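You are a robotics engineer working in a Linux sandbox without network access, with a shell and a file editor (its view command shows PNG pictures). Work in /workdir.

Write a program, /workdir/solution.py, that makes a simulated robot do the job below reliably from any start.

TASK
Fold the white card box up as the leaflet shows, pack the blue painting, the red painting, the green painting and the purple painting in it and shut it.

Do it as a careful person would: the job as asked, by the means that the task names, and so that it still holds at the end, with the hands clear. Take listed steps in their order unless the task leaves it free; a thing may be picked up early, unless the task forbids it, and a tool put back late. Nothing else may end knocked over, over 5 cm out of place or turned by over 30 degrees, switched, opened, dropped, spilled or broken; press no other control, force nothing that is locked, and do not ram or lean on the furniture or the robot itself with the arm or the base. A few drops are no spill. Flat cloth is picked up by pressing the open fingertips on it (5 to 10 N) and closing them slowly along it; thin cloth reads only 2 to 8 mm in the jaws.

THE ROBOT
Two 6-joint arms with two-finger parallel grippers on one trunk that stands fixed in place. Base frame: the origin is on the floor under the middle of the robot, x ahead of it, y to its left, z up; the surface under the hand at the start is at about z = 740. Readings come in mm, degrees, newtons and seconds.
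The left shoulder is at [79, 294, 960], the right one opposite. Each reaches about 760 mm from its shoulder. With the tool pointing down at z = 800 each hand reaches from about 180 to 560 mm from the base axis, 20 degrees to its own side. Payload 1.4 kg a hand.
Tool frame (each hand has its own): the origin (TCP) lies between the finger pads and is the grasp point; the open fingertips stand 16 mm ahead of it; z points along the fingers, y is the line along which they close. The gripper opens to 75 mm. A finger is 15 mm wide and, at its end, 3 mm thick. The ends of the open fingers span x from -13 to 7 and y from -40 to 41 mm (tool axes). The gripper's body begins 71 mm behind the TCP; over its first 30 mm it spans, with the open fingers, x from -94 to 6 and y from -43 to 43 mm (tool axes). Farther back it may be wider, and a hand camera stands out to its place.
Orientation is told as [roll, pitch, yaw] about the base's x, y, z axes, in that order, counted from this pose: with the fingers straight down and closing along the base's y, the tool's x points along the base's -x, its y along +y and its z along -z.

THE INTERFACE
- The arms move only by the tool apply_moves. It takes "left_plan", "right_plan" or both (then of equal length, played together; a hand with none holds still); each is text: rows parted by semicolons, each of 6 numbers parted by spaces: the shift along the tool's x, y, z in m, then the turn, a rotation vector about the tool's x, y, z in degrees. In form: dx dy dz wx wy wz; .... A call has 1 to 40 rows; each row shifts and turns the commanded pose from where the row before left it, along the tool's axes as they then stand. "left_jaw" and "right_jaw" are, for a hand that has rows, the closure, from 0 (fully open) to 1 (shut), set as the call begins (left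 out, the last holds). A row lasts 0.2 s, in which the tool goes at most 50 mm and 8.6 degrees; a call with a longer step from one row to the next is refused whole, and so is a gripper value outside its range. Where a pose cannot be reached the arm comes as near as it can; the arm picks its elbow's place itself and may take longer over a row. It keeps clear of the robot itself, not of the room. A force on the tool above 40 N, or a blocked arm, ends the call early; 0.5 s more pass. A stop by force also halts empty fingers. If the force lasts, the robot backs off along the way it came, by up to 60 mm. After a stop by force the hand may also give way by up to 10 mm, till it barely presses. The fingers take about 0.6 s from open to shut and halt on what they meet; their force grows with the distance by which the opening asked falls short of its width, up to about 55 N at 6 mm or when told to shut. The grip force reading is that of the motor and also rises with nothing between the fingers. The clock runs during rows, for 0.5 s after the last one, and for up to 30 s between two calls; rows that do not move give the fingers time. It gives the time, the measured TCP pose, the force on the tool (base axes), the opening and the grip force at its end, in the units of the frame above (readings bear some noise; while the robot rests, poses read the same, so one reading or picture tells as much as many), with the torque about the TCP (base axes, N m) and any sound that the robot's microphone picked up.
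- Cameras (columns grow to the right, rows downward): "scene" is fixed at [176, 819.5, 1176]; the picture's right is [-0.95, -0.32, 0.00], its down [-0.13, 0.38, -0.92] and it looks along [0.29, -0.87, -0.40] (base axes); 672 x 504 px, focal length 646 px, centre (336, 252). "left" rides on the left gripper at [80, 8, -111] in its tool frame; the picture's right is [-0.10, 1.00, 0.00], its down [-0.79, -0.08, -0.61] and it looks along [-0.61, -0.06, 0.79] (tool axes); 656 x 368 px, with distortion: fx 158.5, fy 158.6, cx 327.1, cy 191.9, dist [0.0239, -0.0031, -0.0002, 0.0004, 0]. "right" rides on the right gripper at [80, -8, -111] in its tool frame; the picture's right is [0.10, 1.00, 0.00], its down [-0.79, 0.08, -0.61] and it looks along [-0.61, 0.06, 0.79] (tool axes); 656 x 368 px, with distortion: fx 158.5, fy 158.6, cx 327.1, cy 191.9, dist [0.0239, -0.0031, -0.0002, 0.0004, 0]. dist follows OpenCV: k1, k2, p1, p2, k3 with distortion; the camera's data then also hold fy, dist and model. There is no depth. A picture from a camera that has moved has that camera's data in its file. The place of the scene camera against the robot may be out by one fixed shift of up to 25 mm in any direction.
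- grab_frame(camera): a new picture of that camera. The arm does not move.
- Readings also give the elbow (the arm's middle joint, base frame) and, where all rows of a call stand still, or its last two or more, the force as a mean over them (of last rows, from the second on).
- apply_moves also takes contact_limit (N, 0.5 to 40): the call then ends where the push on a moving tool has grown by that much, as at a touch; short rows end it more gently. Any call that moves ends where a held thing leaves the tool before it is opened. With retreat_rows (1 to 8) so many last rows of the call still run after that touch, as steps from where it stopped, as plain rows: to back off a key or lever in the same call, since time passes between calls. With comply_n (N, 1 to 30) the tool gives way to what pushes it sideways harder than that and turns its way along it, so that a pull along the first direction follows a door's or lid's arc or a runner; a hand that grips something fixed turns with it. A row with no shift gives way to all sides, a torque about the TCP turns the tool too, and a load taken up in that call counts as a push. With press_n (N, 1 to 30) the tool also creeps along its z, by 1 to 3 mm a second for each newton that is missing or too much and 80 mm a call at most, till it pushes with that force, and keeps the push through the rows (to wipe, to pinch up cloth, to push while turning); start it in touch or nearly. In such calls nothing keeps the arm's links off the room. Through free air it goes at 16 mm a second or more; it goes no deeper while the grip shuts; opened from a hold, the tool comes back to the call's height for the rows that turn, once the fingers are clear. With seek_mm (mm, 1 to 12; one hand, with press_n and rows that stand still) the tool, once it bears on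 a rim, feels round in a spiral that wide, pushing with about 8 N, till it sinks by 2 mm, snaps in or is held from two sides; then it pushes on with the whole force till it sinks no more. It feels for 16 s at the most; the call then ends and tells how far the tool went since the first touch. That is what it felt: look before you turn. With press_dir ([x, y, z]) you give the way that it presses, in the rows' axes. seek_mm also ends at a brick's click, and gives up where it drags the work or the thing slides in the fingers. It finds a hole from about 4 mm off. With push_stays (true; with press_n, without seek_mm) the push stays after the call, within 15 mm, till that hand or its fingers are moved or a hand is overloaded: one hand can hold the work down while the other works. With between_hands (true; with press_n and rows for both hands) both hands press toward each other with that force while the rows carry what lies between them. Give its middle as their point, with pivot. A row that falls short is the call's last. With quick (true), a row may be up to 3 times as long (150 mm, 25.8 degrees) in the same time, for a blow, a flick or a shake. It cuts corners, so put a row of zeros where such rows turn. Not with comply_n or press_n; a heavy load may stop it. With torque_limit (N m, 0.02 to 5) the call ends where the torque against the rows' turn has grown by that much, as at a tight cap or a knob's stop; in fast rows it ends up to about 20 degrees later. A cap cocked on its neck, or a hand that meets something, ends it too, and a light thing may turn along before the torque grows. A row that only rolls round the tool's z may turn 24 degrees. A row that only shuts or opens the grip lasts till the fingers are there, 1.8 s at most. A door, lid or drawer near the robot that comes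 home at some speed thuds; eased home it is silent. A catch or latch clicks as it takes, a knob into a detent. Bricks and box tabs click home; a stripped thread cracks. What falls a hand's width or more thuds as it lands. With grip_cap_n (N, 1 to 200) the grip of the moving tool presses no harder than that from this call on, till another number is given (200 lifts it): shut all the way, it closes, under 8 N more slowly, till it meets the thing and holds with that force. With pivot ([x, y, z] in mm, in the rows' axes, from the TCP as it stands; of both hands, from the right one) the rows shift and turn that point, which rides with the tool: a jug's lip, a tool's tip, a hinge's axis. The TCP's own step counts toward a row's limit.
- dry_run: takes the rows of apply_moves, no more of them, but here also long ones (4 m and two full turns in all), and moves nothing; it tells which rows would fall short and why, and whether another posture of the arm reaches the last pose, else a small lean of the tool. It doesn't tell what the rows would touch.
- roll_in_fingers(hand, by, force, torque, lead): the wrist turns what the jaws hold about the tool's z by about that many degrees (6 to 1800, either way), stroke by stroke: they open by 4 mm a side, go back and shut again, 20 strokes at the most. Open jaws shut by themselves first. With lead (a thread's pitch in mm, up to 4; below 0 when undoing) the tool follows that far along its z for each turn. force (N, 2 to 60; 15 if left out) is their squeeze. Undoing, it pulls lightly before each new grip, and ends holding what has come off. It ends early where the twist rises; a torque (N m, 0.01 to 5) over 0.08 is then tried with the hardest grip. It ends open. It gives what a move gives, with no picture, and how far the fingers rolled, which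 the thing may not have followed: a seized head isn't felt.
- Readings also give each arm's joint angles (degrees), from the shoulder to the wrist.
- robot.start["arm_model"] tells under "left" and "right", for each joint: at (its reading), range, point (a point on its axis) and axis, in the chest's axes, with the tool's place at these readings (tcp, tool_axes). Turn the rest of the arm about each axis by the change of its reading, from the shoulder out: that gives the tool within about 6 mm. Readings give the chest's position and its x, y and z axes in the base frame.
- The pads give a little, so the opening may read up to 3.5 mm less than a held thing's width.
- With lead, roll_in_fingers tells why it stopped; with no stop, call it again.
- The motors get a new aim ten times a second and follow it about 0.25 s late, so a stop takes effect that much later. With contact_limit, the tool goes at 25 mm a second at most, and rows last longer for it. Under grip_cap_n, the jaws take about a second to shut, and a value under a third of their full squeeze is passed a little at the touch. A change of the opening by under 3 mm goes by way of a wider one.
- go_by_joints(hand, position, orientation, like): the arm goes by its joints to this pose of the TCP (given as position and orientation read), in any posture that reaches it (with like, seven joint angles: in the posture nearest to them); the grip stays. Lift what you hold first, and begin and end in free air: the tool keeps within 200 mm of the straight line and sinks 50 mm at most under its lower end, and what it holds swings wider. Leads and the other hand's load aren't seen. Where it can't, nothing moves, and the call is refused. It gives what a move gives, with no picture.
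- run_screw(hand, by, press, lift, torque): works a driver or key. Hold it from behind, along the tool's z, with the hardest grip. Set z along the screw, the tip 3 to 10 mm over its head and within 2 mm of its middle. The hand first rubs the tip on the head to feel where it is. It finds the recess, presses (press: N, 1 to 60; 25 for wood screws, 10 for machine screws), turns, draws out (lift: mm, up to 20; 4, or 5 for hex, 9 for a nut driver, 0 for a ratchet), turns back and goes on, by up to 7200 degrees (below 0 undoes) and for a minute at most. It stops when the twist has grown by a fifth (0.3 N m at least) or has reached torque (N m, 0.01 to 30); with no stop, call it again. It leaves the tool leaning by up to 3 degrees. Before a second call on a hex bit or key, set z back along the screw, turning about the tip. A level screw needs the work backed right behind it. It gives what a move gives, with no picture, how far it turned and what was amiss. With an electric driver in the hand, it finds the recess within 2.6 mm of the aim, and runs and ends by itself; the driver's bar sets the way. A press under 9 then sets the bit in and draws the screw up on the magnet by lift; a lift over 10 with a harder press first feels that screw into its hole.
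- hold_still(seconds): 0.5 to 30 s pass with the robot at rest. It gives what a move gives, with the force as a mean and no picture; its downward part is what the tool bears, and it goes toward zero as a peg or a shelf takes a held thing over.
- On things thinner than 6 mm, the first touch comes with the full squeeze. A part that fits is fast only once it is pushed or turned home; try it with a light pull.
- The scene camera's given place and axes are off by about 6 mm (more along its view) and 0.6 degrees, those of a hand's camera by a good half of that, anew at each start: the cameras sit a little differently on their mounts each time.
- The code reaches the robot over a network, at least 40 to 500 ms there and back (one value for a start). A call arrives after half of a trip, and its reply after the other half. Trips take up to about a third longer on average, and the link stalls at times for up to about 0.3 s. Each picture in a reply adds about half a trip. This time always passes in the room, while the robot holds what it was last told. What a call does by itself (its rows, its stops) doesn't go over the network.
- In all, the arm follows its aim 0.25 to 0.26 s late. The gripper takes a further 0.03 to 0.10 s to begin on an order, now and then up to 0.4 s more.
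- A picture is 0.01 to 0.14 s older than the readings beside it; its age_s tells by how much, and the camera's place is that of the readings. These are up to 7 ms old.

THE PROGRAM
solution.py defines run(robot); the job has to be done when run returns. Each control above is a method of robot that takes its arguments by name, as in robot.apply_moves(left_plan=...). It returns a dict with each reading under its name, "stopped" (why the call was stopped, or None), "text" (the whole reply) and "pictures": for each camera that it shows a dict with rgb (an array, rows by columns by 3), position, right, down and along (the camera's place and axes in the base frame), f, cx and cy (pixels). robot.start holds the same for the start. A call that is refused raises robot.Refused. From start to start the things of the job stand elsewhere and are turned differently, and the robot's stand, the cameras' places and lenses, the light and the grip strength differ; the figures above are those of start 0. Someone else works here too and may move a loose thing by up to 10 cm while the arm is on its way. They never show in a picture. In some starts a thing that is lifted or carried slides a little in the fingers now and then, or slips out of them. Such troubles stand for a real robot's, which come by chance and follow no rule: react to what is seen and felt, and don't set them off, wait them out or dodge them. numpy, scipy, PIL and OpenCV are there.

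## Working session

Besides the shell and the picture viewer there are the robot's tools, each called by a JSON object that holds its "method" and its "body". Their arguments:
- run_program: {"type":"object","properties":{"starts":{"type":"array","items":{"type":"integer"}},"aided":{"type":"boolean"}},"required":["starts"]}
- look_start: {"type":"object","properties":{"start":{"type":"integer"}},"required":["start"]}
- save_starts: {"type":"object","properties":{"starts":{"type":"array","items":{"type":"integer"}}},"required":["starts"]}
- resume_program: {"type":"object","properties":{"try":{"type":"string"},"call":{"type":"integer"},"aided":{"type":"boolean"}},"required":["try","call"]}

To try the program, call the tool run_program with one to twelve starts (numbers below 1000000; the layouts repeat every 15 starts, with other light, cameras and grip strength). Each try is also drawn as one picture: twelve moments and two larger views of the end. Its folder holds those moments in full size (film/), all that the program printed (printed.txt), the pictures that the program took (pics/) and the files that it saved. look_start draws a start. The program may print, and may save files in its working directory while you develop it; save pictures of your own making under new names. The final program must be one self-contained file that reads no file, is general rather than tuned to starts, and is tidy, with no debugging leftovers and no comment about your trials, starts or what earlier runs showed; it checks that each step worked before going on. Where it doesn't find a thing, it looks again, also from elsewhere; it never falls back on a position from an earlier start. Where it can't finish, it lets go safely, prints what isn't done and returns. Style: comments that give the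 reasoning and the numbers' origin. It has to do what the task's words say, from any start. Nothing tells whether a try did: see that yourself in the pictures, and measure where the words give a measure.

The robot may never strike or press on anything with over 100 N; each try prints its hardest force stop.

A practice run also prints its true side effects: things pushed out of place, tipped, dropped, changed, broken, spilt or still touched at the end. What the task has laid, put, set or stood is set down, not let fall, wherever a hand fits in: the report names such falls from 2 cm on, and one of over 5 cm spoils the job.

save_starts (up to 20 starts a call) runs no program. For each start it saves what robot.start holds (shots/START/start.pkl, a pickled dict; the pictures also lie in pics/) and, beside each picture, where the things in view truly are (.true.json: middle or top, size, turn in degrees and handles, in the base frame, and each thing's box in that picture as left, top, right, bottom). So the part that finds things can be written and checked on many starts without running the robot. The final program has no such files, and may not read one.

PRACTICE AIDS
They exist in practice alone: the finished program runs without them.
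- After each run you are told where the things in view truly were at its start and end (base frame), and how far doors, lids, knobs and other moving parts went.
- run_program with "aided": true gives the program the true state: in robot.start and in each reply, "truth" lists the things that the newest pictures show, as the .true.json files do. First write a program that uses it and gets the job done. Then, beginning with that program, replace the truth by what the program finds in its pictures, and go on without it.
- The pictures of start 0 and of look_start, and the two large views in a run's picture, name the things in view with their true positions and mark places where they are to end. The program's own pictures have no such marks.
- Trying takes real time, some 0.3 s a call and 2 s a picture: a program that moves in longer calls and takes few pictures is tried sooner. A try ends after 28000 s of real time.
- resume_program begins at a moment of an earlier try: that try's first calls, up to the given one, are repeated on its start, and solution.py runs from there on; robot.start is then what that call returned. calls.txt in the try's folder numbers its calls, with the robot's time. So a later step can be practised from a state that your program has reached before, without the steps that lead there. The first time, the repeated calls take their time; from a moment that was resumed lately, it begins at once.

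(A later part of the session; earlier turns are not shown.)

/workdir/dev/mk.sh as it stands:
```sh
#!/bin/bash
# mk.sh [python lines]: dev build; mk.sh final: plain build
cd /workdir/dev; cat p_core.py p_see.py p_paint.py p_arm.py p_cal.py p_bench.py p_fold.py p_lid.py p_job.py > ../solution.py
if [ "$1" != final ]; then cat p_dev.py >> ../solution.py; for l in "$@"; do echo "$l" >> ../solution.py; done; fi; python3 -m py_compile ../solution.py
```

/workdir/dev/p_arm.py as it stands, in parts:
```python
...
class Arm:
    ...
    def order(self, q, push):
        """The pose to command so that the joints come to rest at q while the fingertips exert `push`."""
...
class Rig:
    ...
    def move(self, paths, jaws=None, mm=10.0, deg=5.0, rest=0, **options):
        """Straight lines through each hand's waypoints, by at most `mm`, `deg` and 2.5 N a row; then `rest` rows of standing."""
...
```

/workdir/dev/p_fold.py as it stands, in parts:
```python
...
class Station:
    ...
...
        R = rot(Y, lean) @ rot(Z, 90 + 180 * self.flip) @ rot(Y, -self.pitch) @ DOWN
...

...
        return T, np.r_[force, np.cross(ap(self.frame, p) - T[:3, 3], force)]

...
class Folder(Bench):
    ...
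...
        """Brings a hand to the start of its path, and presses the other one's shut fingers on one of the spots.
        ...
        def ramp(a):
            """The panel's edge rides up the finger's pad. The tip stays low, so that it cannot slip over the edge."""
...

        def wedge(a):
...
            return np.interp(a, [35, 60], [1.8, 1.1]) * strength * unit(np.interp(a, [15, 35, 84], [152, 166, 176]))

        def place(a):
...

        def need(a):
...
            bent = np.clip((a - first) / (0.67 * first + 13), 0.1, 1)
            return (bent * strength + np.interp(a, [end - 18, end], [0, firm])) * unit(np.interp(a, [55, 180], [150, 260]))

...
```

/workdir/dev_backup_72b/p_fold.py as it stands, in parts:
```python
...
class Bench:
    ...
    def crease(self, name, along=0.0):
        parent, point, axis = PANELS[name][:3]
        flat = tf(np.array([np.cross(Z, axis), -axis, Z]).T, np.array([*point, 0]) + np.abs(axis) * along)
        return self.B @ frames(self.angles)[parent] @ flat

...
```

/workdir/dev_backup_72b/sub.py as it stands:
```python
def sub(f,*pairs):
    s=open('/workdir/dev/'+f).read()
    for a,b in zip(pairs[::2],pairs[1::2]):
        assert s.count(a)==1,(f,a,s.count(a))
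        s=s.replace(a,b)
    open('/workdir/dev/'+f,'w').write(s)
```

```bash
            x, x_from = (ap(inv(self.B), T[:3, 3])[0] for T in (target, P))
            out = self.B[:3, 0] * (150 * np.sign(x_from) - x)
            way = [low, shifted(beside, out), shifted(above, out), above]
        try:
            self.rig.grip(hand, G, 25, PAINTING[1])
            for go, T in zip((self.rig.move, self.rig.fly, self.rig.move, self.rig.move), way):
                self.check_grip(hand, colour)
                go({hand: T})
            self.check_grip(hand, colour)
            self.set_down(hand, end)
        except Trouble:
            # A painting that is still held is put back, so that opening the hand won't drop it.
            if self.has_painting(hand):
                self.rig.fly({hand: way[0]}, over=high[2, 3])
                self.set_down(hand, G)
            raise
        self.sight(hand, colour, target, 70)

    def has_painting(self, hand):
        """The pads give, so the opening reads about 3 mm less than a held thing's width."""
        return abs(self.rig[hand].width + 3 - PAINTING[1]) < 5

    def check_grip(self, hand, colour):
        if not self.has_painting(hand):
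            raise Trouble('the %s painting is not in the fingers' % colour)

    def set_down(self, hand, G):
        """Lowers the held thing until it bears, and opens no wider than the tray allows."""
        self.rig.move({hand: [shifted(G, 4 * Z), (G, -2 * Z)]}, mm=6)
        self.rig.move({hand: G}, {hand: 60}, rest=1, grip_cap_n=200)
        self.rig.move({hand: shifted(G, 55 * Z)}, mm=12)
EOF
cat > p_fold.py <<'EOF'


# ---------------------------------------------------------------------------------------------------------- working the card

# The hinge, in a crease's frame.
HINGE = CARD / 2 * Z
# A fingertip is 12 mm wide and 3 mm thick.
TIP_HALF = 6.0


def unit(deg):
    """A direction in a crease's frame: 0 points out along the flat panel, 90 up, and 180 in over the crease."""
    return np.array([np.cos(np.radians(deg)), 0.0, np.sin(np.radians(deg))])


def facing_hand(frame):
    """The hand on whose side a crease's panel lies."""
    return 'left' if frame[1, 0] > 0 else 'right'


class Station:
    """A hand at work across a crease, with places and forces given in the crease's frame.

    The fingers close across the crease. `flip` is the hand's way round, and `pitch` leans it along the crease, which puts one
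    corner of each fingertip lowest. `finger` picks the outer fingertip (1), the inner one (-1) or the point between them (0).
    """

    def __init__(self, arm, frame, gap, flip, pitch=0.0):
        self.arm, self.hand, self.frame, self.gap, self.flip, self.pitch = arm, arm.hand, frame, gap, flip, pitch

    def offset(self, finger):
        return np.array([TIP_HALF * np.clip(self.pitch / 5, -1, 1), (1 if self.flip else -1) * finger * self.gap / 2, 0])

    def pose(self, p, lean=0.0, finger=1):
        """The hand's pose with that fingertip at p and the fingers pointing inward by `lean`."""
        R = rot(Y, lean) @ rot(Z, 90 + 180 * self.flip) @ rot(Y, -self.pitch) @ DOWN
        return self.frame @ tf(R, p - R @ self.offset(finger))

    def at(self, p, lean=0.0, push=(0, 0, 0), finger=1):
        """The waypoint at which that fingertip also exerts a push."""
        T, force = self.pose(p, lean, finger), self.frame[:3, :3] @ push
        return T, np.r_[force, np.cross(ap(self.frame, p) - T[:3, 3], force)]

    def tip(self, finger=1):
        """Where that fingertip is."""
        return ap(inv(self.frame) @ self.arm.pose, self.offset(finger))

    def on_wall(self):
        """The pose for gripping an upright wall low down, with the fingers along it: it stands about 4 degrees short."""
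        return self.pose([2, 0, 18], 4, 0)


def station(arm, frame, gap, places):
    """The way round, and the least pitch, at which the arm reaches all these (place, lean) or (place, lean, finger)."""
    def merit(s):
        room = min(arm.room(s.pose(*place)) for place in places)
        return min(room, 10) - 0.1 * abs(s.pitch) + 0.01 * min(room, 40)
    return max((Station(arm, frame, gap, flip, pitch) for flip in (False, True) for pitch in range(-10, 36, 5)), key=merit)


class Folder(Bench):
    """The ways in which the two hands fold panels and move the box.

    A crease is elastic up to about 14 degrees and yields at some 200 N mm. It springs back to about 0.6 of the angle that it was
    bent to, less 8 degrees, so a wall must be pressed nearly flat to stay upright. No fingertip gets under a panel that lies
    flat, so the panel is first cracked: it is held down while the rest of the box is tilted up, which leaves its edge a few
    millimetres off the bench. The box is light, so one hand holds it down while the other works.
    """

    def stance(self, hand, poses, busy, force, coming):
        """The best of these poses for a pressing hand, while the other hand goes through the waypoints `busy`.

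        What counts is the least room to the other arm, the stand, the joints' ends and the standing panels, and then how upright
        the hand is. The controller judges by the commanded poses, which lie beyond the true ones by the push, so both count.
        """
        arm, worker, panels = self.rig[hand], self.rig[other(hand)], self.standing(coming)
        busy = [(worker.joints(T)[0], push) for T, push in map(waypoint, busy)]
        busy = [q for q, _ in busy] + [q + worker.effort(q, push) / STIFFNESS for q, push in busy if push.any()]
        busy = np.vstack([balls(worker.hand, q) for q in busy])
        radii = BALLS[:, 4:] + np.resize(BALLS[:, 4], len(busy))

        def merit(T):
            q, room = arm.joints(T)
            if room < 3:
                return room - 100
            told = q + arm.effort(q, np.r_[-force * Z, 0, 0, 0]) / STIFFNESS
            raised, spare = arm.joints(shifted(T, 70 * Z))
            gaps = [(cdist(balls(hand, j), busy) - radii).min() for j in (q, told, raised)]
            gaps += [trunk_room(hand, told), trunk_room(hand, raised), 2 * hand_room(T, 0, panels) - 7]
            room = min(room, spare, inverse(hand, forward(hand, told)[0])[1])
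            return min(*gaps, 3 * room, 25 + 100 * (arm.hardest(T) / force - 1), 45) - 10 * T[2, 2]

        def polished(T):
            # Leant by more than 30 degrees, the fingers would slide on the card.
            for step in (10, 10, 5, 5, 2.5):
                turned = [nudge(T, np.r_[step * way, 0, 0, 0]) for way in (X, -X, Y, -Y, Z, -Z)]
                T = max([T] + [G for G in turned if G[2, 2] < -0.85], key=merit)
            return T
        T = max(map(polished, sorted(poses, key=merit)[-4:]), key=merit)
        return shifted(T, Z * (TIP_HALF * abs(T[2, 0]) + 3 * abs(T[2, 1])))

    def begin(self, s, path, spots, force=20.0, coming=()):
        """Brings a hand to the start of its path, and presses the other one's shut fingers on one of the spots.

        The joints' friction may add 15 N to the reading, so 20 N is the most that stays clear of the stop at 40 N.
        """
        holder = other(s.hand)
        tilts = [np.eye(3)] + [rot(rot(Z, way + yaw_of(self.B)) @ X, lean) for way in range(0, 360, 45) for lean in (15, 28)]
        turns = [rot(Z, heading(self.B[:3, 3] - arm_base(holder)) + turn) @ DOWN for turn in range(-90, 91, 30)]
        poses = (tf(tilt @ turn, ap(self.B, [*spot, CARD])) for spot in spots for turn in turns for tilt in tilts)
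        T = self.stance(holder, poses, path, force, coming)
        self.approach({s.hand: path[0], holder: shifted(T, 60 * Z)}, {s.hand: s.gap, holder: 0})
        down, force = np.r_[-Z, 0, 0, 0], min(force, self.rig[holder].hardest(T))
        self.rig.move({holder: [shifted(T, 20 * Z), shifted(T, 3 * Z)]}, mm=9)
        self.rig.move({holder: [(T, 2 * down), (T, force * down)]}, mm=3)
        self.held = (holder, T, force * down)

    def work(self, s, path, gap=None, **options):
        """Moves a hand while the holding one leans against half of its sideways push; the bench's friction takes the rest.

        A panel that leaves a finger as it folds makes the controller stop, so the move is then taken up again.
        """
        path = path if isinstance(path, list) else [path]
        (holder, T, push), jaws = self.held, None if gap is None else {s.hand: gap}
        for way in (path, path[-1:], path[-1:]):
            with contextlib.suppress(Slip):
                self.rig.move({s.hand: way, holder: [(T, push - np.r_[w[1][:2] / 2, 0, 0, 0, 0]) for w in way]}, jaws, **options)
                break

    def sweep(self, s, place, need, start, end):
        """Pushes a panel round its crease, aiming a short stride ahead of the fingertip and as hard as it takes.

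        For the angle a, place(a) gives the tip's place and the hand's lean, and need(a) the expected force. What the tip stays
        short by is added to the push, at the arm's stiffness (N/mm, sideways and upright). Returns the angle reached.
        """
        a, extra, stalls = start, np.zeros(3), 0
        while a < end - 5 and stalls < 4:
            aim = min(end, a + np.interp(a, [10, 70], [13, 20]))
            p, lean = place(aim)
            T, push = s.at(p, lean, need((a + aim) / 2) + extra)
            self.work(s, (T, s.arm.bearable(s.arm.joints(T)[0], push, stuck=True)), mm=5, deg=4, rest=1)
            tip = s.tip()
            reached = max((b for b in np.arange(start, aim + 40) if (tip - place(b)[0]) @ need(b) >= 0), default=start)
            extra = (0.5 if reached > a + 8 else 0.9) * extra + [0.14, 0, 0.3] * (p - tip) + (reached <= a + 2) * unit(a + 90)
            a, stalls = (reached, 0) if reached > a + 2 else (a, stalls + 1)
        return a

    def crack(self, name, opposite, edge, width, along):
        """Cracks a panel `edge` wide by lifting the edge of the opposite one, whose crease lies `width` away.

        On so long a lever the crease takes about 1 N, which a fingertip bears by friction (0.4) if it is pressed against the
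        cut edge with 8 N; much more would buckle the card. The lean keeps the other finger off the card.
        """
        frame, reach, lean, squeeze, top = self.crease(opposite, along), edge + width, 8, 8.0, 33.0
        s = station(self.rig[facing_hand(frame)], frame, 45, [((edge + 10, 0, 0), lean), (reach * unit(top) - width * X, lean)])

        def arc(a, force=squeeze, out=0.0):
            return s.at((reach + out) * unit(a) - width * X, lean, min(a / 15, 1) * 250 / reach * unit(a + 90) - force * unit(a))
        self.begin(s, [s.pose([edge + 9, 0, 50], lean), arc(0), arc(top)], self.spots(frame, [-width - 0.4 * edge], [0]), 16)
        # The tip is set on the bench beside the card and slid up to it, so that the edge meets the pad and not the very end.
        self.rig.move({s.hand: [s.at([edge + 9, 0, z], lean) for z in (20, 5)]}, mm=9)
        self.rig.move({s.hand: s.at([edge + 9, 0, 0], lean, -2.5 * Z)}, mm=3)
        self.work(s, s.at([edge, 0, 0], lean, -4 * Z - 4 * X), mm=3, rest=1)
        self.work(s, s.at([edge, 0, 0], lean, -4 * Z - squeeze * X), mm=3)
        reached = 0.0
        for share, pace in ((0.06, 3), (0.3, 7), (0.52, 8), (0.75, 8), (1, 8)):
            self.work(s, arc(share * top), mm=pace)
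            x, _, z = s.tip() + width * X
            # Once the edge has slipped off, the squeeze swings the soft arm inward.
            if np.hypot(x, z) < reach - 18:
                self.work(s, s.at((x - width, 0, z + 15), lean))
                break
            reached = heading((x, z))
        else:
            self.work(s, [arc(0.7 * top), arc(0.4 * top), arc(0.35 * top, 0, 3), arc(0.35 * top, 0, 16)])
        self.let_go()
        if reached < 22:
            raise Trouble('the card slipped off the fingertip')
        self.angles[name] = 6.0
        self.cracked.add(name)

    def fold(self, name, edge, strength, end, spots, along=0.0, firm=0.0, upright=5.0):
        """Scoops up a cracked panel `edge` wide, lets it spring back, takes it again near its edge and presses it over to `end`.

        `strength` is the force near the edge that bends the crease, and `firm` what is added for the last 18 degrees, where the
        card's thickness resists. The scooping fingers end `upright` degrees from plumb.
        """
        frame, first = self.crease(name, along), self.angles[name]

        def ramp(a):
            """The panel's edge rides up the finger's pad. The tip stays low, so that it cannot slip over the edge."""
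            pad, below = np.clip(a + 3, 58, 90 - upright), np.interp(a, [5, 22, 55], [3, 4.5, edge - 15])
            return HINGE - CARD / 2 * unit(a + 90) + edge * unit(a) - below * unit(max(pad, a)), 90 - pad

        def wedge(a):
            """The push while scooping is mostly level, and so greater than the strength at first."""
            return np.interp(a, [35, 60], [1.8, 1.1]) * strength * unit(np.interp(a, [15, 35, 84], [152, 166, 176]))

        def place(a):
            """The tip lies on the panel's outer face, about 10 mm from its edge."""
            r = edge - np.interp(a, [100, 130], [11, 9])
            return HINGE - CARD / 2 * unit(a + 90) + r * unit(a), np.interp(a, [95, 140], [22, 31])

        def need(a):
            """The push grows as the crease is bent from its rest; a full push in free air would swing the tip over the edge."""
            bent = np.clip((a - first) / (0.67 * first + 13), 0.1, 1)
            return (bent * strength + np.interp(a, [end - 18, end], [0, firm])) * unit(np.interp(a, [55, 180], [150, 260]))

        def clear_of(a):
            return s.at(place(a)[0] + [10, 0, 40], 22)
        s = station(self.rig[facing_hand(frame)], frame, 30, [((edge + 9, 0, 0), 32), ramp(84), place(end)])
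        above = s.pose([edge + 9, 0, 50], 32) if first < 40 else s.pose(place(first)[0] + [14, 0, 40], 22)
        self.begin(s, [above, s.at(*ramp(84), wedge(84)), *(s.at(*place(a), need(a)) for a in (90, end)), clear_of(0.45 * end)], spots)
        self.expect(**{name: first})
        if first < 40:
            self.rig.move({s.hand: [s.at([edge + 9, 0, z], 32) for z in (20, 5)]}, mm=9)
            self.rig.move({s.hand: s.at([edge + 9, 0, 0.5], 32, -3 * Z)}, mm=3)
            self.work(s, s.at([edge - 3, 0, 0.5], 32, -(strength + 2) * X - 3 * Z), mm=3.5, rest=1)
            reached = self.sweep(s, ramp, wedge, 8, 86)
            if reached < 45:
                raise Trouble('the fingertip did not get under the card')
            first = 0.6 * reached - 6
            self.work(s, [s.at(*ramp(reached - 20), 0.3 * wedge(reached)), s.at(*ramp(first))], mm=6)
        self.work(s, s.at(place(first)[0] + 12 * X - 2 * Z, 22), mm=8)
        reached = self.sweep(s, place, need, first, end)
        if reached > 160:
            self.work(s, s.at(*place(end), need(end)), rest=1)
        self.angles[name] = 0.6 * reached - 7
        # The finger goes back the way it came, to beyond the panel's rest: pushing a crease back would undo its set.
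        back = [s.at(*place(a), need(a) * max(0, 3 - k) / 6) for k, a in enumerate(np.arange(reached - 18, 0.45 * reached, -18))]
        self.work(s, back + [s.at(place(0.45 * reached)[0], 22), clear_of(0.45 * reached)], mm=7)
        self.let_go()

    def tuck(self, name, end):
        """Grips an ear near its end and turns it about its crease to `end`, where it nearly meets its side wall.

        Gripped, it can't catch on the card below, and it doesn't push its wall over as a pushed ear would.
        """
        side, (_, y), axis = PANELS[name][:3]
        frame, first = self.crease(side), self.angles[name]
        way = np.sign(y * frame[:3, 1] @ self.B[:3, 1])
        s = Station(self.rig[facing_hand(frame)], frame, 30, way < 0, 15)
        straight = s.pose([2, way * (abs(y) + (44 if name in EARS else 41)), 23], 4, 0)
        wall = self.B @ frames({side: 86})[side]

        def turned(e):
            return wall @ about(axis, e, [0, y, CARD / 2]) @ inv(wall) @ straight
        # The hand swings into the tray, so the other one holds its far half, or the flat front or back.
        spots = self.spots(frame, [-125, -150], [0, -35 * way]) + self.spots(frame, [-125, -150, -170], way * np.r_[140, -105, -140])
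        path = [shifted(turned(first), 45 * Z), *map(turned, np.linspace(first, end, 9)), turned(92) @ tf(None, -50 * Z)]
        self.begin(s, path, spots, 15)
        self.expect(**{name: 0.6 * end - 13})
        self.rig.move({s.hand: turned(first)}, mm=9)
        self.rig.grip(s.hand, turned(first), 25, CARD)
        self.rig.move({s.hand: [turned(e) for e in np.linspace(first, end, 12)[1:]]}, mm=8, deg=7.5, rest=2)
        self.rig.move({s.hand: [turned(e) for e in np.linspace(end, 92, 6)[1:]]}, mm=8, deg=7.5)
        self.drop_wall(s.hand, turned(92))
        self.let_go()

    def handle(self, moves, hands=HANDS, sides=SIDES, along=0.0):
        """The station at a side wall from which an arm best follows these moves of the box, clear of a raised lid; and its room."""
        lid = self.standing(names=COVER)

        def room(s):
            G = s.on_wall()
            poses = [shifted(G, 50 * Z), *(M @ G for M in moves), shifted(moves[-1] @ G, 50 * Z)]
            return min(*map(s.arm.room, poses), hand_room(G, 0, lid) - 8, hand_room(poses[0], s.gap, lid) - 8)
        options = (Station(self.rig[hand], self.crease(side, along), 36, flip, pitch)
                   for hand, side, flip, pitch in itertools.product(hands, sides, (False, True), (0, 12, 24)))
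        s = max(options, key=lambda s: min(room(s), 25) - 0.4 * s.pitch)
        return s, room(s)

    def take_wall(self, s):
        self.rig.move({s.hand: s.on_wall()}, mm=8)
        self.rig.grip(s.hand, s.on_wall(), 20, CARD)

    def drop_wall(self, hand, G):
        self.rig.move({hand: G}, {hand: 30}, rest=1, grip_cap_n=200)
        self.rig.move({hand: G @ tf(None, -50 * Z)}, mm=12)

    def drawn_in(self, B):
        """This place of the box, drawn back until the card is clear of the leaflet and the racks, which begin at x = 700."""
        far = np.vstack(outlines(placed(B, self.angles)))[:, 0].max()
        return slid(B, (min(0, 682 - far), 0, 0))

    def carry(self, target):
        """Slides the box toward the target by a side wall; only half of a wide turn if no arm reaches all the way."""
        moves = [np.eye(4)] + [self.drawn_in(blend(self.B, target, k / 6)) @ inv(self.B) for k in range(1, 7)]
        s, room = self.handle(moves, along=-25.0 * (self.angles['back'] > 15))
        if room < 5 and abs(wrap(yaw_of(target) - yaw_of(self.B))) > 30:
            self.carry(self.drawn_in(blend(self.B, target, 0.5)))
            return
        self.approach({s.hand: shifted(s.on_wall(), 50 * Z), other(s.hand): PARK[other(s.hand)]}, {s.hand: s.gap})
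        self.take_wall(s)
        # The wall is lifted a little, lest the hand press the box on the bench. What the arm still trails by is then made up.
        path = [shifted(M @ s.on_wall(), 6 * Z) for M in moves]
        self.rig.move({s.hand: path}, deg=3.5)
        self.B, end, aim = target, path[-1], path[-1]
        for _ in range(3):
            if gone(s.arm.pose, end, 100) < 8:
                break
            aim = slid(aim, np.clip(0.8 * np.r_[(end - s.arm.pose)[:2, 3], wrap(yaw_of(end) - yaw_of(s.arm.pose))], -8, 8))
            self.rig.move({s.hand: aim})
        self.B = level_pose(s.arm.pose, inv(target) @ end)
        self.drop_wall(s.hand, shifted(aim, -5 * Z))

    def drag(self, target):
        """Slides the flat blank to the target under a fingertip of each hand. The pads hold card better than the bench does."""
        M, spot, poses = target @ inv(self.B), np.array([-12, 0, CARD]), {}
        for frame in map(self.crease, SIDES):
            s = station(self.rig[facing_hand(frame)], frame, 0, [(spot, 12), (spot + 50 * Z, 12)])
            poses[s.hand] = s.pose(spot, 12)

        def dragged(T):
            way = (M @ T - T)[:3, 3]
            return M @ T, 2 * way / (np.linalg.norm(way) + 5) - 6 * Z
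        self.approach({hand: shifted(T, 55 * Z) for hand, T in poses.items()}, dict.fromkeys(HANDS, 0))
        self.rig.move({hand: [shifted(T, 20 * Z), shifted(T, 4 * Z)] for hand, T in poses.items()}, mm=9)
        self.rig.move({hand: (T, -6 * Z) for hand, T in poses.items()}, mm=3)
        self.rig.move({hand: dragged(T) for hand, T in poses.items()}, mm=7, rest=1)
        self.B = target
        self.rig.move({hand: [M @ T, shifted(M @ T, 60 * Z)] for hand, T in poses.items()})

    def heave(self, name, spots, hand, top):
        """Cracks a panel by holding it flat at one of the spots and turning the tray up to `top` about its crease, by a side wall."""
        frame = self.crease(name)

        def tilt(a):
            return frame @ about(Y, a, HINGE) @ inv(frame)
        moves = [tilt(a) for a in (0, top / 2, top)]
        s = self.handle(moves, [hand], ['sideL'], 20)[0]
        G = s.on_wall()
        lever = np.linalg.norm(ap(inv(frame), G[:3, 3])[[0, 2]])

        def turned(a):
            # The hand bears the crease and the tray's weight, and leans toward the held panel so as not to pull it free.
            M = tilt(a)
            return M @ G, (M[:3, 2] * (260 / lever + 0.4) + M[:3, :3] @ frame[:3, 0]) * min(a / 15, 1)
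        self.begin(s, [shifted(G, 50 * Z)] + [M @ G for M in moves], spots)
        self.take_wall(s)
        self.work(s, [turned(share * top) for share in (0.33, 0.67, 1)], mm=8, deg=3, rest=1)
        self.work(s, [turned(0.67 * top), turned(0.4 * top), waypoint(tilt(0.3 * top) @ G)], mm=8, deg=3)
        # The panel is let go before the tray is set down, or it would be bent flat again.
        self.let_go()
        self.rig.move({hand: G}, mm=6, deg=3)
        self.drop_wall(hand, G)
        self.angles[name] = 0.4 * top - 7
        self.cracked.add(name)
EOF
cat > p_lid.py <<'EOF'


# -------------------------------------------------------------------------------------------------- the front wall and the lid

# From the blank: the height of the front and back walls, the width of the front's top, and how far the flat front reaches out.
WALL, RIDGE, FRONT_EDGE = 43.2, 6.5, 91.3


def on_front(front, r=36.0, face=1):
    """A point on the front wall's outer (1) or inner (-1) face, r from its crease."""
    return HINGE + r * unit(front) + face * CARD / 2 * unit(front - 90)


def on_inner(front, bend, r):
    """Where a fingertip touches the inner wall, r from the ridge, when that wall is bent by `bend` against the front."""
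    ridge = HINGE + WALL * unit(front) + RIDGE * unit(front + min(bend - 8, 90))
    return ridge + r * unit(front + bend) + np.interp(bend, [60, 120], [4.5, 1.5]) * unit(front + bend - 90)


def on_lid(wall, lid, r):
    """A point on the outside of the lid, r beyond its crease, in the frame of the back wall's crease."""
    return HINGE + WALL * unit(wall) + r * unit(wall + lid) + CARD / 2 * unit(wall + lid - 90)


def behind(wall):
    """Where shut fingertips touch the back wall's outside, just under its top."""
    return HINGE + (WALL - 4.2) * unit(wall) + np.interp(wall, [40, 80], [6, 4]) * unit(wall - 90)


class Maker(Folder):
    """The work on the rolled front wall and on the lid. Its tables list places along the panels' paths, with the creases' forces."""

    def front_station(self):
        frame = self.crease('front')
        s = station(self.rig[facing_hand(frame)], frame, 30, [((100, 0, 0), 15), ((0, 0, 80), 5), ((45, 0, 15), -15)])
        # A finger widens away from its camera; this shift keeps it in the gap between the two ears.
        s.frame = shifted(frame, 8 * s.pose(np.zeros(3))[:3, 0] * [1, 1, 0])
        return s

    def hold_for_front(self, s, path):
        self.begin(s, path, [(x, y) for x in (-40, 0, 40) for y in (35, 50)])

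    def crease_roll(self):
        """Sets the crease at the front wall's top, which is as stiff as the one at its foot and so won't bend by a push alone.

        The front is scooped upright and taken between the open fingers. The inner fingertip then presses the wall back down
        just below that crease, while the outer finger keeps the part beyond it upright. The other hand stays down.
        """
        s, out = self.front_station(), FRONT_EDGE + 10

        def scooped(a):
            push = min(a / 18, 1) * 2.6 * unit(a + 90) - np.interp(a, [30, 70], [3.5, 0]) * unit(a)
            return s.at(FRONT_EDGE * unit(a) - [2.5, 0, min(10, 4 + a / 2)], np.interp(a, [50, 90], [15, 8]), push)

        def bent(front, lean, force):
            return s.at(on_front(front, 34, -1), lean, force * unit(0.7 * front - 90), -1)
        self.hold_for_front(s, [s.pose([out, 0, 50], 15), s.pose([0, 0, 80], 8), s.pose([15, 0, 58]), s.pose([34, 0, 3], -25, -1),
                                s.pose([-20, 0, 50], 20, -1), s.pose([0, 0, 5])])
        self.expect(front=14, top=44)
        self.rig.move({s.hand: [s.at([out, 0, z], 15) for z in (20, 2)]}, mm=8)
        for angles in ((6,), (18, 30), (42, 54), (66, 78)):
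            self.work(s, [scooped(a) for a in angles], mm=6, rest=1)
        s.gap = 16
        self.work(s, s.at([-8, 0, 60], 4, -3 * X, -1), s.gap, mm=6)
        self.work(s, s.at([-6, 0, 35], 0, -2 * X, -1), mm=6)
        s.gap = 20
        down = (72, -6, 1.5), (60, -12, 4), (45, -16, 8), (30, -20, 11), (15, -24, 13), (0, -25, 15)
        self.work(s, [bent(*step) for step in down], s.gap, mm=4, rest=1)
        s.gap = 40
        away = [s.at([25, 0, 50], 15, finger=-1), s.at([35, 0, 85], 20, finger=-1)]
        self.work(s, [bent(10, -5, 5), bent(25, 5, 0)] + away, s.gap, mm=7)

    def roll_front(self):
        """Raises the front against the ears and sweeps the inner wall over them, with the inner fingertip.

        The outer finger comes down outside and then closes in to back the front wall. An inner wall that is already bent
        sharply would duck under the fingertip, so the front is then raised by the outer finger instead.
        """
        s, front, bend = self.front_station(), self.angles['front'], self.bend
        sharp = bend > 60
        s.gap = 72 if sharp else 48
        first = s.pose(on_front(front) + 16 * X, 52) if sharp else s.pose(on_inner(front, bend, 26) + 18 * X, 20, -1)
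        path = [shifted(first, 45 * Z), first, s.pose(on_front(88), 22), s.pose([-20, 0, 5], 0, -1)]
        if self.held:
            self.rig.move({s.hand: path[0]}, {s.hand: s.gap})
        else:
            self.hold_for_front(s, path)
        self.rig.move({s.hand: first}, mm=9)
        self.rig.heard, self.angles['top'] = '', 47
        self.expect(front=51, inner=bend - 47)
        if sharp:
            for front, s.gap, lean, force in ((62, 72, 50, 1.5), (78, 66, 45, 3.5), (89, 50, 36, 4.5)):
                self.work(s, s.at(on_front(front), lean, -force * X), s.gap, mm=4, rest=1)
            s.gap = 40
        else:
            up = (45, 52, 20, 20, 2, 185), (68, 54, 17, 20, 3.6, 200), (88, 56, 18, 22, 5, 212), (90, 69, 24, 24, 6, 226)
            for front, least, r, lean, force, way in up:
                self.work(s, s.at(on_inner(front, max(bend, least), r), lean, force * unit(way), -1), mm=4, rest=1)
        self.work(s, s.at(on_inner(90, 85, 28), 22, 7 * unit(243), -1), s.gap, mm=4, rest=1)
        s.gap = 40
        for bend, lean, force in ((103, 16, 8), (107, 14, 11), (112, 12, 15), (112, 12, 20)):
            self.work(s, s.at(on_inner(90, bend, 29), lean, force * unit(bend + 152), -1), s.gap, mm=4, rest=1)
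            if s.tip(-1)[2] < WALL - 1:
                break
        # How deep the tip got tells how far the inner wall stays bent, should it have to be rolled again.
        self.bend = np.interp(s.tip(-1)[2], [20, 45], [72, 52])
        self.pinch_front(s, 3 if s.tip(-1)[2] < 32 else force - 5)

    def pinch_front(self, s, press):
        """Sinks the fingers astride the two walls, and shuts them half way down, which folds the inner wall against the ears."""
        s.gap = 32
        self.work(s, [s.at([1.5, 0, z], lean, -press * Z - 2.5 * X) for z, lean in ((31, 6), (25, 0))], s.gap, mm=4, rest=1)
        if s.tip(-1)[2] > WALL - 1.7:
            raise Trouble('the inner wall does not go down')
        s.gap, self.bend = 15, 90
        self.work(s, s.at([1.5, 0, 22], 0, -8 * Z - 2 * X), 0, mm=4, rest=3)
        if s.arm.width < CARD + 2:
            raise Trouble('the inner wall slipped out of the fingers')
        self.seat_front(s)

    def reseat_front(self):
        """Takes a rolled front wall that stands but hasn't clicked, and seats it again."""
        s = self.front_station()
        self.hold_for_front(s, [s.pose([5, 0, 80]), s.pose([1.5, 0, 5])])
        self.expect(front=self.angles['front'], inner=self.angles['inner'])
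        self.rig.heard = ''
        self.work(s, [s.at([5, 0, z]) for z in (55, 35)], mm=7)
        self.seat_front(s)

    def seat_front(self, s):
        """Brings the inner wall's tabs into the floor's slots, which is heard as a click, and presses them home.

        The tabs drag on the floor, so the walls are squeezed at their very foot. That puts the tabs over the slots, but they
        don't sink by themselves: the fingers slide up with a light grip and draw the walls down with a firm one.
        """
        s.gap = 29
        self.work(s, [s.at([1.5, 0, z], 0, -press * Z - X) for z, press in ((20, 7), (5, 5))], s.gap, mm=4, rest=1)
        s.gap = RIDGE + CARD
        self.work(s, s.at([1.5, 0, 6], 0, -X), 0, mm=4, rest=3)
        for height, squeeze in ((16, 9), (19, 8), (22, 8), (25, 7), (25, 6)):
            self.work(s, s.at([1.5, 0, height], 0, 5 * Z), 0, mm=3, rest=2, grip_cap_n=squeeze)
            self.work(s, s.at([1.5, 0, 3], 0, -18 * Z), 0, mm=3, rest=2, grip_cap_n=18)
            if 'click' in self.rig.heard:
                break
        # The push is taken off before the fingers open, or they would strike the floor.
        wall, _, height = s.tip(0)
        self.work(s, s.at([wall, 0, height], 0, -2 * Z, 0))
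        self.work(s, s.at([wall, 0, height + 1], finger=0), 22, rest=2, grip_cap_n=200)
        self.work(s, s.at([wall, 0, 60], finger=0), mm=9)
        self.work(s, [s.at([wall - 2, 0, z], 0, -press * Z, 0) for z, press in ((56, 0), (48, 1), (46, 26))], 4, mm=3, rest=1)
        self.work(s, [s.at([wall - 2, 0, z], finger=0) for z in (46, 75)], mm=8)
        self.let_go()
        self.clicked = 'click' in self.rig.heard
        if self.clicked:
            self.unsure = []
            self.angles.update(top=82, inner=98)
            self.expect(front=89.5)

    def raise_back(self):
        """Sets the creases of the back wall and the lid while the tray is empty and can be held down.

        The shut fingers go in under the folded flap and slide down the lid, which bends its crease and lifts the back wall's top
        a little. They then drive along the bench under that top and push the wall upright.
        """
        frame, end = self.crease('back'), 88
        places = [((215, 0, 6), 52), (on_lid(10, 40, 100), 52), ((40, 0, 3), 50), (behind(end), 50)]
        s = station(self.rig[facing_hand(frame)], frame, 0, places)
        self.begin(s, [s.pose([215, 0, 56], 52), s.pose(*places[1]), s.pose(*places[3])], [(0, 0), (0, -10), (0, -20)],
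                   coming=[{'back': a, 'lid': 30} for a in np.linspace(40, end, 7)])
        self.expect(back=38, lid=17)
        self.rig.move({s.hand: s.pose([215, 0, 8], 52)}, mm=8)
        self.work(s, s.at([180, 0, 7], 52, -1.5 * X), mm=5)
        down = (2, 12, 128, 1), (6, 30, 118, 1.2), (9, 50, 100, 1.4), (10, 62, 80, 1.8), (10, 63, 45, 2.5), (10, 60, 25, 2.5)
        self.work(s, [s.at(on_lid(wall, lid, r), 52, force * unit(wall + lid + 90)) for wall, lid, r, force in down], mm=7)
        self.work(s, [s.at([58, 0, 12], 50, -X), s.at([56, 0, 2], 50, -X - Z)], mm=6, rest=1)
        self.work(s, s.at([42, 0, 2], 50, -4 * X - 2 * Z), mm=3, rest=1)
        self.sweep(s, lambda a: (behind(a), 50), lambda a: np.interp(a, [14, 50], [4, 5.5]) * unit(max(140, a + 90)), 5, end)
        away = [s.at([70, 0, 25], 52), s.at([130, 0, 45], 52), s.at([150, 0, 90], 45)]
        self.work(s, [s.at(behind(65), 50, 2 * unit(155)), s.at(behind(45), 50)] + away, mm=7)
        self.let_go()

    def shut(self):
        """One hand props the front wall while the other brings the back wall and the lid over; then the first tucks the flap in.

        The packed tray can't be held down, so nothing pushes upward. The rear hand's upper fingertip pushes the lid near its
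        crease, where the push raises the back wall first and the wings pass inside the heels.
        """
        back, front, wall, lid = self.crease('back'), self.crease('front'), self.angles['back'], self.angles['lid']
        first, clear = on_lid(wall, lid, 47), ((200, 0, 110), 52, -1)
        rear = station(self.rig[facing_hand(back)], back, 57,
                       [clear, (first, 52, -1), (on_lid(90, 84, 42), 40, -1), (on_lid(90, 90, 42), 30, -1)])
        fore = station(self.rig[other(rear.hand)], front, 0, [((30, 0, 80), 45), ((4, 0, 28), 45), ((20, 0, 31), 8)])
        self.approach({rear.hand: rear.pose(*clear), fore.hand: fore.pose([30, 0, 80], 45)}, {rear.hand: rear.gap - 2, fore.hand: 0})
        self.expect(back=wall, lid=lid)
        self.rig.move({rear.hand: [rear.pose(first + out * X, 52, -1) for out in (70, 12)],
                       fore.hand: [fore.pose([15, 0, 25], 45), fore.pose([6, 0, 22], 45)]}, mm=9)
        over = [(0.7 * wall + 27, lid + 6, 47, 0.8, 52), (0.35 * wall + 58, lid + 13, 46, 1.6, 50), (90, lid / 2 + 32, 45, 2.7, 46),
                (90, 58, 44, 3.7, 44), (90, 73, 43, 4.6, 42), (90, 84, 42, 6, 40)]
        for wall, lid, r, force, lean in over:
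            p, push = on_lid(wall, lid, r), force * unit(max(180, wall + lid + 80))
            self.rig.move({rear.hand: rear.at(p, lean, push, -1), fore.hand: fore.at([3.5, 0, 22], 45, push[0] * X)}, mm=5, rest=1)
            # Pressing on would crush a wing that has landed on a wall.
            if rear.tip(-1)[2] > p[2] + 18:
                raise Trouble('the lid does not come down')
        self.rig.move({rear.hand: rear.at(on_lid(90, 84, 42), 40, -7 * Z, -1), fore.hand: fore.at([10, 0, 22], 45)}, mm=4)
        self.rig.move({fore.hand: [fore.at([45, 0, 25], 40), fore.at([36, 0, 29], 8)]}, mm=9)
        self.tuck_flap(rear, fore)
        self.angles.update(back=88, lid=94, flap=85)

    def tuck_flap(self, rear, fore):
        """The flap has come down outside the front wall. It is pushed in while the lid is let up a little, and then pressed down.

        The rear hand rolls about its lower fingertip, which backs the box; how far that tip is pushed tells how far the box slid.
        """
        prop = rear.tip()

        def both(x, z, lean, push, lift, press, **options):
            at_flap = fore.at([x - (rear.tip()[0] - CARD / 2), 0, z], lean, push)
            self.rig.move({fore.hand: at_flap, rear.hand: rear.at(prop, 40 + lift, 0.6 * push[0] * X - press * Z)}, mm=4, rest=1, **options)
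        inward = [(22, 30, 8, 0, 0, 7), (17, 30, 8, 1.5, 0, 6), (13, 38, 8, 2.5, 3, 4), (7, 48, 9, 3, 6, 3), (-2, 50, 12, 3.5, 8, 2.5),
                  (-10, 50, 15, 4, 9, 2.5), (-12, 50, 16, 4.5, 9, 2.5)]
        for x, z, lean, force, lift, press in inward:
            both(x, z, lean, -force * X, lift, press)
        for lift, press in ((5, 7), (1, 10), (-2, 12)):
            both(-9, 50, 17, Z - 4 * X, lift, press, deg=3)
        self.rig.move({fore.hand: [fore.at([8, 0, 56], 17), fore.at([50, 0, 80], 17)], rear.hand: rear.at(prop, 38, -12 * Z)}, mm=6)
        self.rig.move({rear.hand: rear.at(prop, 36, -13 * Z)}, mm=4, rest=1)
        self.rig.move({rear.hand: [rear.at(prop + 3 * X, 40), rear.at([20, 0, 60], 40), rear.at([60, 0, 120], 30)]}, mm=8)
EOF
cat > p_job.py <<'EOF'


# ------------------------------------------------------------------------------------------------------------------- the job

# Each painting's x and z in the box: two stacks of two, with room for the wings beside them and for the fingers between them.
STACKS = {'blue': (-33, CARD), 'red': (33, CARD), 'green': (-33, CARD + PAINTING[2]), 'purple': (33, CARD + PAINTING[2])}


def work_width(x):
    """How far to each side the card swings at this distance from the robot, on its way between the places where it is worked."""
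    return 305 if x < 465 else 330


class Job(Maker, Packer):
    """The steps in the leaflet's order. Each takes the next piece of its work in hand, and returns whether none was left.

    For each step the box is brought to a place (x, y, yaw) at which both arms reach their parts and keep clear of each other.
    """

    def there(self, x, y, yaw, mm=14, deg=6):
        """Whether the box is at this place; if not, it is taken there. The more goes that takes, the less exact it need be."""
        target, ease = flat_pose(x, y, yaw), np.interp(self.tries[x, y, yaw], [1, 4], [1, 2.2])
        if gone(self.B, target, 0) < mm * ease and abs(wrap(yaw_of(self.B) - yaw)) < deg * ease:
            return True
        self.tries[x, y, yaw] += 1
        if max(self.angles[name] for name in SIDES) > 60:
            self.carry(target)
        else:
            self.drag(target)
        return False

    def short(self, name, good, enough):
        """Whether a crease wants more work. After two goes at it, less will do."""
        return self.angles[name] < (good if self.tries[name] < 2 else enough)

    def find_box(self):
        found = self.B is not None
        if not found:
            self.calibrate()
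        return found

    def make_room(self):
        """Sets the paintings that are in the card's way down at the sides, the outermost first."""
        poses = {colour: self.seek(colour) for colour in STACKS}
        near = [colour for colour, P in poses.items() if np.abs(ap(P, CORNERS)[:, 1]).min() < work_width(P[0, 3])]
        if near:
            colour = max(near, key=lambda colour: abs(poses[colour][1, 3]))
            self.shift_painting(colour, self.free_spot(colour))
        return not near

    def free_spot(self, colour):
        """A place just outside the card's way, as other things may stand farther out, with room for the fingers round it."""
        P = self.paintings[colour]
        others = [Q[:3, 3] for name, Q in self.paintings.items() if name != colour]
        card = np.vstack(outlines(placed(self.B, self.angles)))

        def merit(spot):
            room = min(cdist([spot], others).min() - 100, cdist([spot], card).min() - 75, 0)
            return 10 * room - 0.3 * spot[0] - 0.2 * np.linalg.norm(spot - P[:3, 3])
        spots = (np.array([x, (work_width(x) + 40) * np.sign(P[1, 3]), TABLE]) for x in range(345, 591, 35))
        return tf(None, max(spots, key=merit))

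    def raise_pair(self, names, name, edge, width, along, strength, end):
        """The next move in raising two opposite panels: both are cracked, in turn, while they still lie flat; then one is folded."""
        flat = [pair for pair in (names, names[::-1]) if not self.gapes(pair[0]) and self.angles[pair[1]] < 15]
        if flat:
            pair = min(flat, key=self.tries.__getitem__)
            self.tries[pair] += 1
            self.crack(*pair, edge, width, along)
        else:
            # The other hand holds in line with the push, lest the box turn, and clear of the opposite panel when that is up.
            spots = self.spots(self.crease(name, along), np.array([-36, -42, -48]) - width / 2, [0])
            self.fold(name, edge, strength, end, spots, along, firm=10)
            self.unsure += [(panel,) for panel in names if panel != name and self.angles[panel] > 15]

    def raise_sides(self):
        """The sides are worked where the blank lies, unless that is far from the middle; its lid's end is kept on the bench."""
        low = [name for name in SIDES if self.short(name, 81, 74)]
        place = (400, 0, -90) if yaw_of(self.B) < 0 else (435, 0, 90)
        if low and (any(map(self.gapes, SIDES)) or self.there(*place, 70, 22)):
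            name = low[0]
            self.raise_pair(SIDES, name, edge=43.1, width=183, along=0, strength=4.0, end=156 if self.tries[name] else 154)
            # A side that is pressed over lays its ears on the flat card, which bends them backward.
            if self.angles[name] > 60:
                for ear in (ears[SIDES.index(name)] for ears in (EARS, HEELS)):
                    self.angles[ear] = -15.0
                    self.unsure.append((ear,))
        return not low

    def turn_ears(self):
        """The front wall will push the ears square, but the heels must stay so by themselves for the back wall to pass them."""
        low = [(name, end, place) for ear, heel, place in zip(EARS, HEELS, ((432, 55, -138), (432, -55, -42)))
               for name, end, good, enough in ((ear, 164, 78, 70), (heel, 175, 87, 83)) if self.short(name, good, enough)]
        if low:
            name, end, place = low[0]
            if self.there(*place):
                self.tuck(name, end)
        return not low

    def lock_front(self):
        """The front is locked if it stays upright by itself and has clicked, or has stayed so through three more seatings."""
        upright, place = self.angles['front'] > 82, (385, -50, 5)
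        if upright and (self.clicked or self.tries['reseat'] > 2):
            self.angles.update(front=89.5, top=82, inner=98, sideR=89, sideL=89, earR=89.6, earL=89.6)
            self.hidden = ('front', 'top', 'inner', *SIDES, *EARS)
            return True
        if self.clicked:
            # It has sprung open again, so its creases are to be looked at afresh.
            self.clicked, self.angles['top'] = False, 47
            self.expect(front=51, inner=50)
        elif upright:
            if self.there(*place, 25, 10):
                self.tries['reseat'] += 1
                self.reseat_front()
        elif self.angles['top'] > 25:
            if self.held or self.there(*place):
                self.roll_front()
        elif self.gapes('front'):
            if self.held or self.there(*place):
                self.crease_roll()
        elif self.there(412, 85, -52):
            self.heave('front', [(30, -86), (45, -86)], 'left', 34)
        return False

    def raise_wings(self):
        """The wings must stay upright by themselves to pass inside the side walls, so they are pressed right flat."""
        low = [name for name in WINGS if self.short(name, 86, 80)]
        if low and self.there(310, 0, -90, 20):
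            self.raise_pair(WINGS, low[0], edge=35.2, width=174, along=189, strength=4.4, end=174)
        return not low

    def raise_flap(self):
        """The flap is left at about 50 degrees: its spring against the front wall is what keeps the lid shut."""
        low = self.short('flap', 38, 30)
        if low and self.there(430, -180, 18, 20, 8):
            if self.gapes('flap'):
                self.fold('flap', 35.7, 3.6, 100, [(x, 160) for x in (-30, 0, 30)], upright=22)
            else:
                self.heave('flap', [(x, 254) for x in (-30, 0, 30)], 'right', 42)
        return not low

    def crease_back(self):
        low = self.short('back', 28, 20)
        if low and self.there(430, -180, 18, 25, 10):
            self.raise_back()
        return not low

    def pack(self):
        """The box is packed with its lid away from the robot, where that is in neither hand's way."""
        loose = [colour for colour in STACKS if colour not in self.packed]
        if loose and self.there(420, 0, -90, 25, 10):
            colour = loose[0]
            x, z = STACKS[colour]
            target = self.B @ tf(rot(Z, 90), [x, 2, z])
            self.shift_painting(colour, target)
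            if gone(self.paintings[colour], target, 35) < 20:
                self.packed.append(colour)
        return not loose

    def close(self):
        """The box is shut if its lid is seen to stay level with the hands off; only the tucked flap holds it so."""
        if self.angles['back'] > 78 and self.angles['back'] + self.angles['lid'] > 174:
            return True
        if self.angles['flap'] > 75:
            # It has sprung open again, so its creases are to be looked at afresh.
            self.expect(back=self.angles['back'], lid=self.angles['lid'])
            self.expect(flap=52)
        elif self.there(400, -40, 0, 18):
            self.shut()
        return False

    def finish(self, step, goes):
        """Repeats a step until it has nothing left to do, looking at the box after each go."""
        folding, troubled = step not in (self.find_box, self.make_room, self.pack, self.close), False
        for _ in range(goes):
            try:
                if troubled:
                    self.recover()
                    troubled = False
                if (not folding or self.make_room()) and step():
                    return
                if step != self.make_room:
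                    self.look()
            except Moved:
                continue
            except Trouble as trouble:
                print('Trying again, as %s.' % trouble)
                troubled = True
        raise Trouble('it did not work in %d goes' % goes)

    def recover(self):
        """Frees the hands and takes stock of the box and the loose paintings."""
        self.back_off()
        if self.B is not None:
            self.look()
            self.notice(set(HUES) - set(self.packed))


def run(robot):
    job = Job(robot)
    # Each step is allowed about three times the goes that it needs when nothing goes wrong.
    steps = [('find the box', job.find_box, 6), ('move the paintings aside', job.make_room, 15),
             ('fold the side walls up', job.raise_sides, 18), ('turn the ears in', job.turn_ears, 24),
             ('roll the front wall over', job.lock_front, 21), ('fold the wings up', job.raise_wings, 18),
             ('fold the flap up', job.raise_flap, 14), ('crease the back wall', job.crease_back, 8),
             ('pack the paintings', job.pack, 20), ('shut the box', job.close, 12)]
    try:
        while steps:
            job.finish(*steps[0][1:])
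            del steps[0]
        print('The box is folded, packed and shut.')
    except (Trouble, robot.Refused) as trouble:
        print('Not done: %s (%s).' % ('; '.join(what for what, _, _ in steps), trouble))
        with contextlib.suppress(robot.Refused):
            job.back_off()
    with contextlib.suppress(Trouble, robot.Refused):
        job.travel(PARK, BOTH_OPEN)
EOF
sed -i 's/p_cal.py p_fold.py/p_cal.py p_bench.py p_fold.py/' mk.sh
sed -i 's/Ro\.from_matrix/Rotation.from_matrix/; s/Folder.sight=sight/Packer.sight=sight/' mock.py
./mk.sh final; awk 'length>133 {print FILENAME": "FNR": "length}' p_core.py p_see.py p_paint.py p_arm.py p_cal.py p_bench.py p_fold.py p_lid.py p_job.py; wc ../solution.py; python3 -m pyflakes ../solution.py 2>&1 | head
```

```text
p_arm.py: 202: 135
p_arm.py: 212: 137
p_fold.py: 213: 135
p_fold.py: 325: 134
p_lid.py: 219: 140
p_lid.py: 220: 135
  2184  16790 118665 ../solution.py
python3.13: No module named pyflakes
```

```bash
cd /workdir/dev; sed -n '202p;212p' p_arm.py; sed -n '213p;325p' p_fold.py; sed -n '219,220p' p_lid.py; awk 'length>130 {c++} END {print c}' ../solution.py
```

```text
        orders = {h: [self[h].told] + [self[h].order(*plan[min(i, len(plan) - 1)]) for i in range(count)] for h, plan in plans.items()}
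                call[hand + '_plan'] = ';'.join('%.6f %.6f %.6f %.4f %.4f %.4f' % (*d / 1000, *w) for d, w in map(row, poses, poses[1:]))
        self.begin(s, [above, s.at(*ramp(84), wedge(84)), *(s.at(*place(a), need(a)) for a in (90, end)), clear_of(0.45 * end)], spots)
        """Cracks a panel by holding it flat at one of the spots and turning the tray up to `top` about its crease, by a side wall."""
            self.rig.move({fore.hand: at_flap, rear.hand: rear.at(prop, 40 + lift, 0.6 * push[0] * X - press * Z)}, mm=4, rest=1, **options)
        inward = [(22, 30, 8, 0, 0, 7), (17, 30, 8, 1.5, 0, 6), (13, 38, 8, 2.5, 3, 4), (7, 48, 9, 3, 6, 3), (-2, 50, 12, 3.5, 8, 2.5),
19
```

```bash
cd /workdir/dev; cat > /tmp/e.py <<'EOF'
import sys; sys.path.insert(0,'/workdir/dev')
from sub import sub
sub('p_arm.py', """        orders = {h: [self[h].told] + [self[h].order(*plan[min(i, len(plan) - 1)]) for i in range(count)] for h, plan in plans.items()}
""", """        plans = {h: plan + plan[-1:] * (count - len(plan)) for h, plan in plans.items()}
        orders = {h: [self[h].told] + [self[h].order(*aim) for aim in plan] for h, plan in plans.items()}
""", """                call[hand + '_plan'] = ';'.join('%.6f %.6f %.6f %.4f %.4f %.4f' % (*d / 1000, *w) for d, w in map(row, poses, poses[1:]))
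""", """                rows = ('%.6f %.6f %.6f %.4f %.4f %.4f' % (*d / 1000, *w) for d, w in map(row, poses, poses[1:]))
                call[hand + '_plan'] = ';'.join(rows)
""")
sub('p_fold.py', """        self.begin(s, [above, s.at(*ramp(84), wedge(84)), *(s.at(*place(a), need(a)) for a in (90, end)), clear_of(0.45 * end)], spots)
""", """        pressing = [s.at(*ramp(84), wedge(84)), s.at(*place(90), need(90)), s.at(*place(end), need(end))]
        self.begin(s, [above, *pressing, clear_of(0.45 * end)], spots)
""", "holding it flat at one of the spots and turning the tray up to `top` about its crease, by a side wall.", "holding it flat at one of the spots while a hand turns the tray up to `top` about its crease.",
"self.pose([2, 0, 18], 4, 0)", "self.pose([2, 0, 19.3], 4, 0)")
sub('p_lid.py', """            self.rig.move({fore.hand: at_flap, rear.hand: rear.at(prop, 40 + lift, 0.6 * push[0] * X - press * Z)}, mm=4, rest=1, **options)
        inward = [(22, 30, 8, 0, 0, 7), (17, 30, 8, 1.5, 0, 6), (13, 38, 8, 2.5, 3, 4), (7, 48, 9, 3, 6, 3), (-2, 50, 12, 3.5, 8, 2.5),
                  (-10, 50, 15, 4, 9, 2.5), (-12, 50, 16, 4.5, 9, 2.5)]
""", """            at_back = rear.at(prop, 40 + lift, 0.6 * push[0] * X - press * Z)
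            self.rig.move({fore.hand: at_flap, rear.hand: at_back}, mm=4, rest=1, **options)
        inward = [(22, 30, 8, 0, 0, 7), (17, 30, 8, 1.5, 0, 6), (13, 38, 8, 2.5, 3, 4), (7, 48, 9, 3, 6, 3),
                  (-2, 50, 12, 3.5, 8, 2.5), (-10, 50, 15, 4, 9, 2.5), (-12, 50, 16, 4.5, 9, 2.5)]
""")
EOF
python3 /tmp/e.py; ./mk.sh; (ALL=1 python3 mock.py 6 2>&1 | tail -20) & (python3 mock.py 5 2>&1 | tail -20); wait
```

```text
The box is folded, packed and shut.
start 5 sim 980 cpu 34 fold:sideL h12 t51 tr117 j38 r44; carry:420,0,-90 h175 t94 tr91 j1 r9
The box is folded, packed and shut.
start 6 sim 964 cpu 34 cal h25 t105 tr113 j8 r11; shift_painting:purple h180 t88 tr129 j15 r10; shift_painting:red h270 t77 tr50 j23 r54; shift_painting:green h271 t76 tr59 j23 r45; shift_painting:blue h271 t79 tr96 j23 r53; drag:400,0,-90 h54 t67 tr102 j23 r24; crack:sideR h60 t67 tr126 j27 r48; crack:sideL h77 t72 tr133 j27 r48; fold:sideR h54 t17 tr129 j36 r57; fold:sideL h11 t50 tr86 j36 r57; carry:432,55,-138 h61 t92 tr104 j23 r55; tuck:earR h24 t36 tr21 j23 r55; tuck:heelR h54 t78 tr76 j26 r57; carry:432,-55,-42 h65 t108 tr87 j23 r29; tuck:earL h47 t29 tr19 j23 r55; tuck:heelL h48 t76 tr75 j26 r57; carry:412,85,-52 h93 t91 tr102 j23 r60; heave:front h55 t27 tr47 j23 r81; carry:385,-50,5 h88 t81 tr129 j23 r32; crease_roll h45 t31 tr99 j23 r32; roll_front h26 t31 tr100 j35 r60; carry:310,0,-90 h30 t90 tr30 j11 r14; crack:wingR h71 t51 tr73 j11 r13; crack:wingL h71 t51 tr142 j25 r20; fold:wingR h41 t49 tr131 j28 r19; fold:wingL h19 t48 tr138 j28 r19; carry:430,-180,18 h52 t90 tr45 j12 r16; heave:flap h57 t72 tr51 j11 r15; fold:flap h24 t36 tr43 j22 r80; raise_back h31 t20 tr48 j15 r61; carry:420,0,-90 h175 t94 tr91 j1 r9; carry:400,-40,0 h271 t80 tr91 j23 r33; shut h16 t46 tr119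 j23 r32
```

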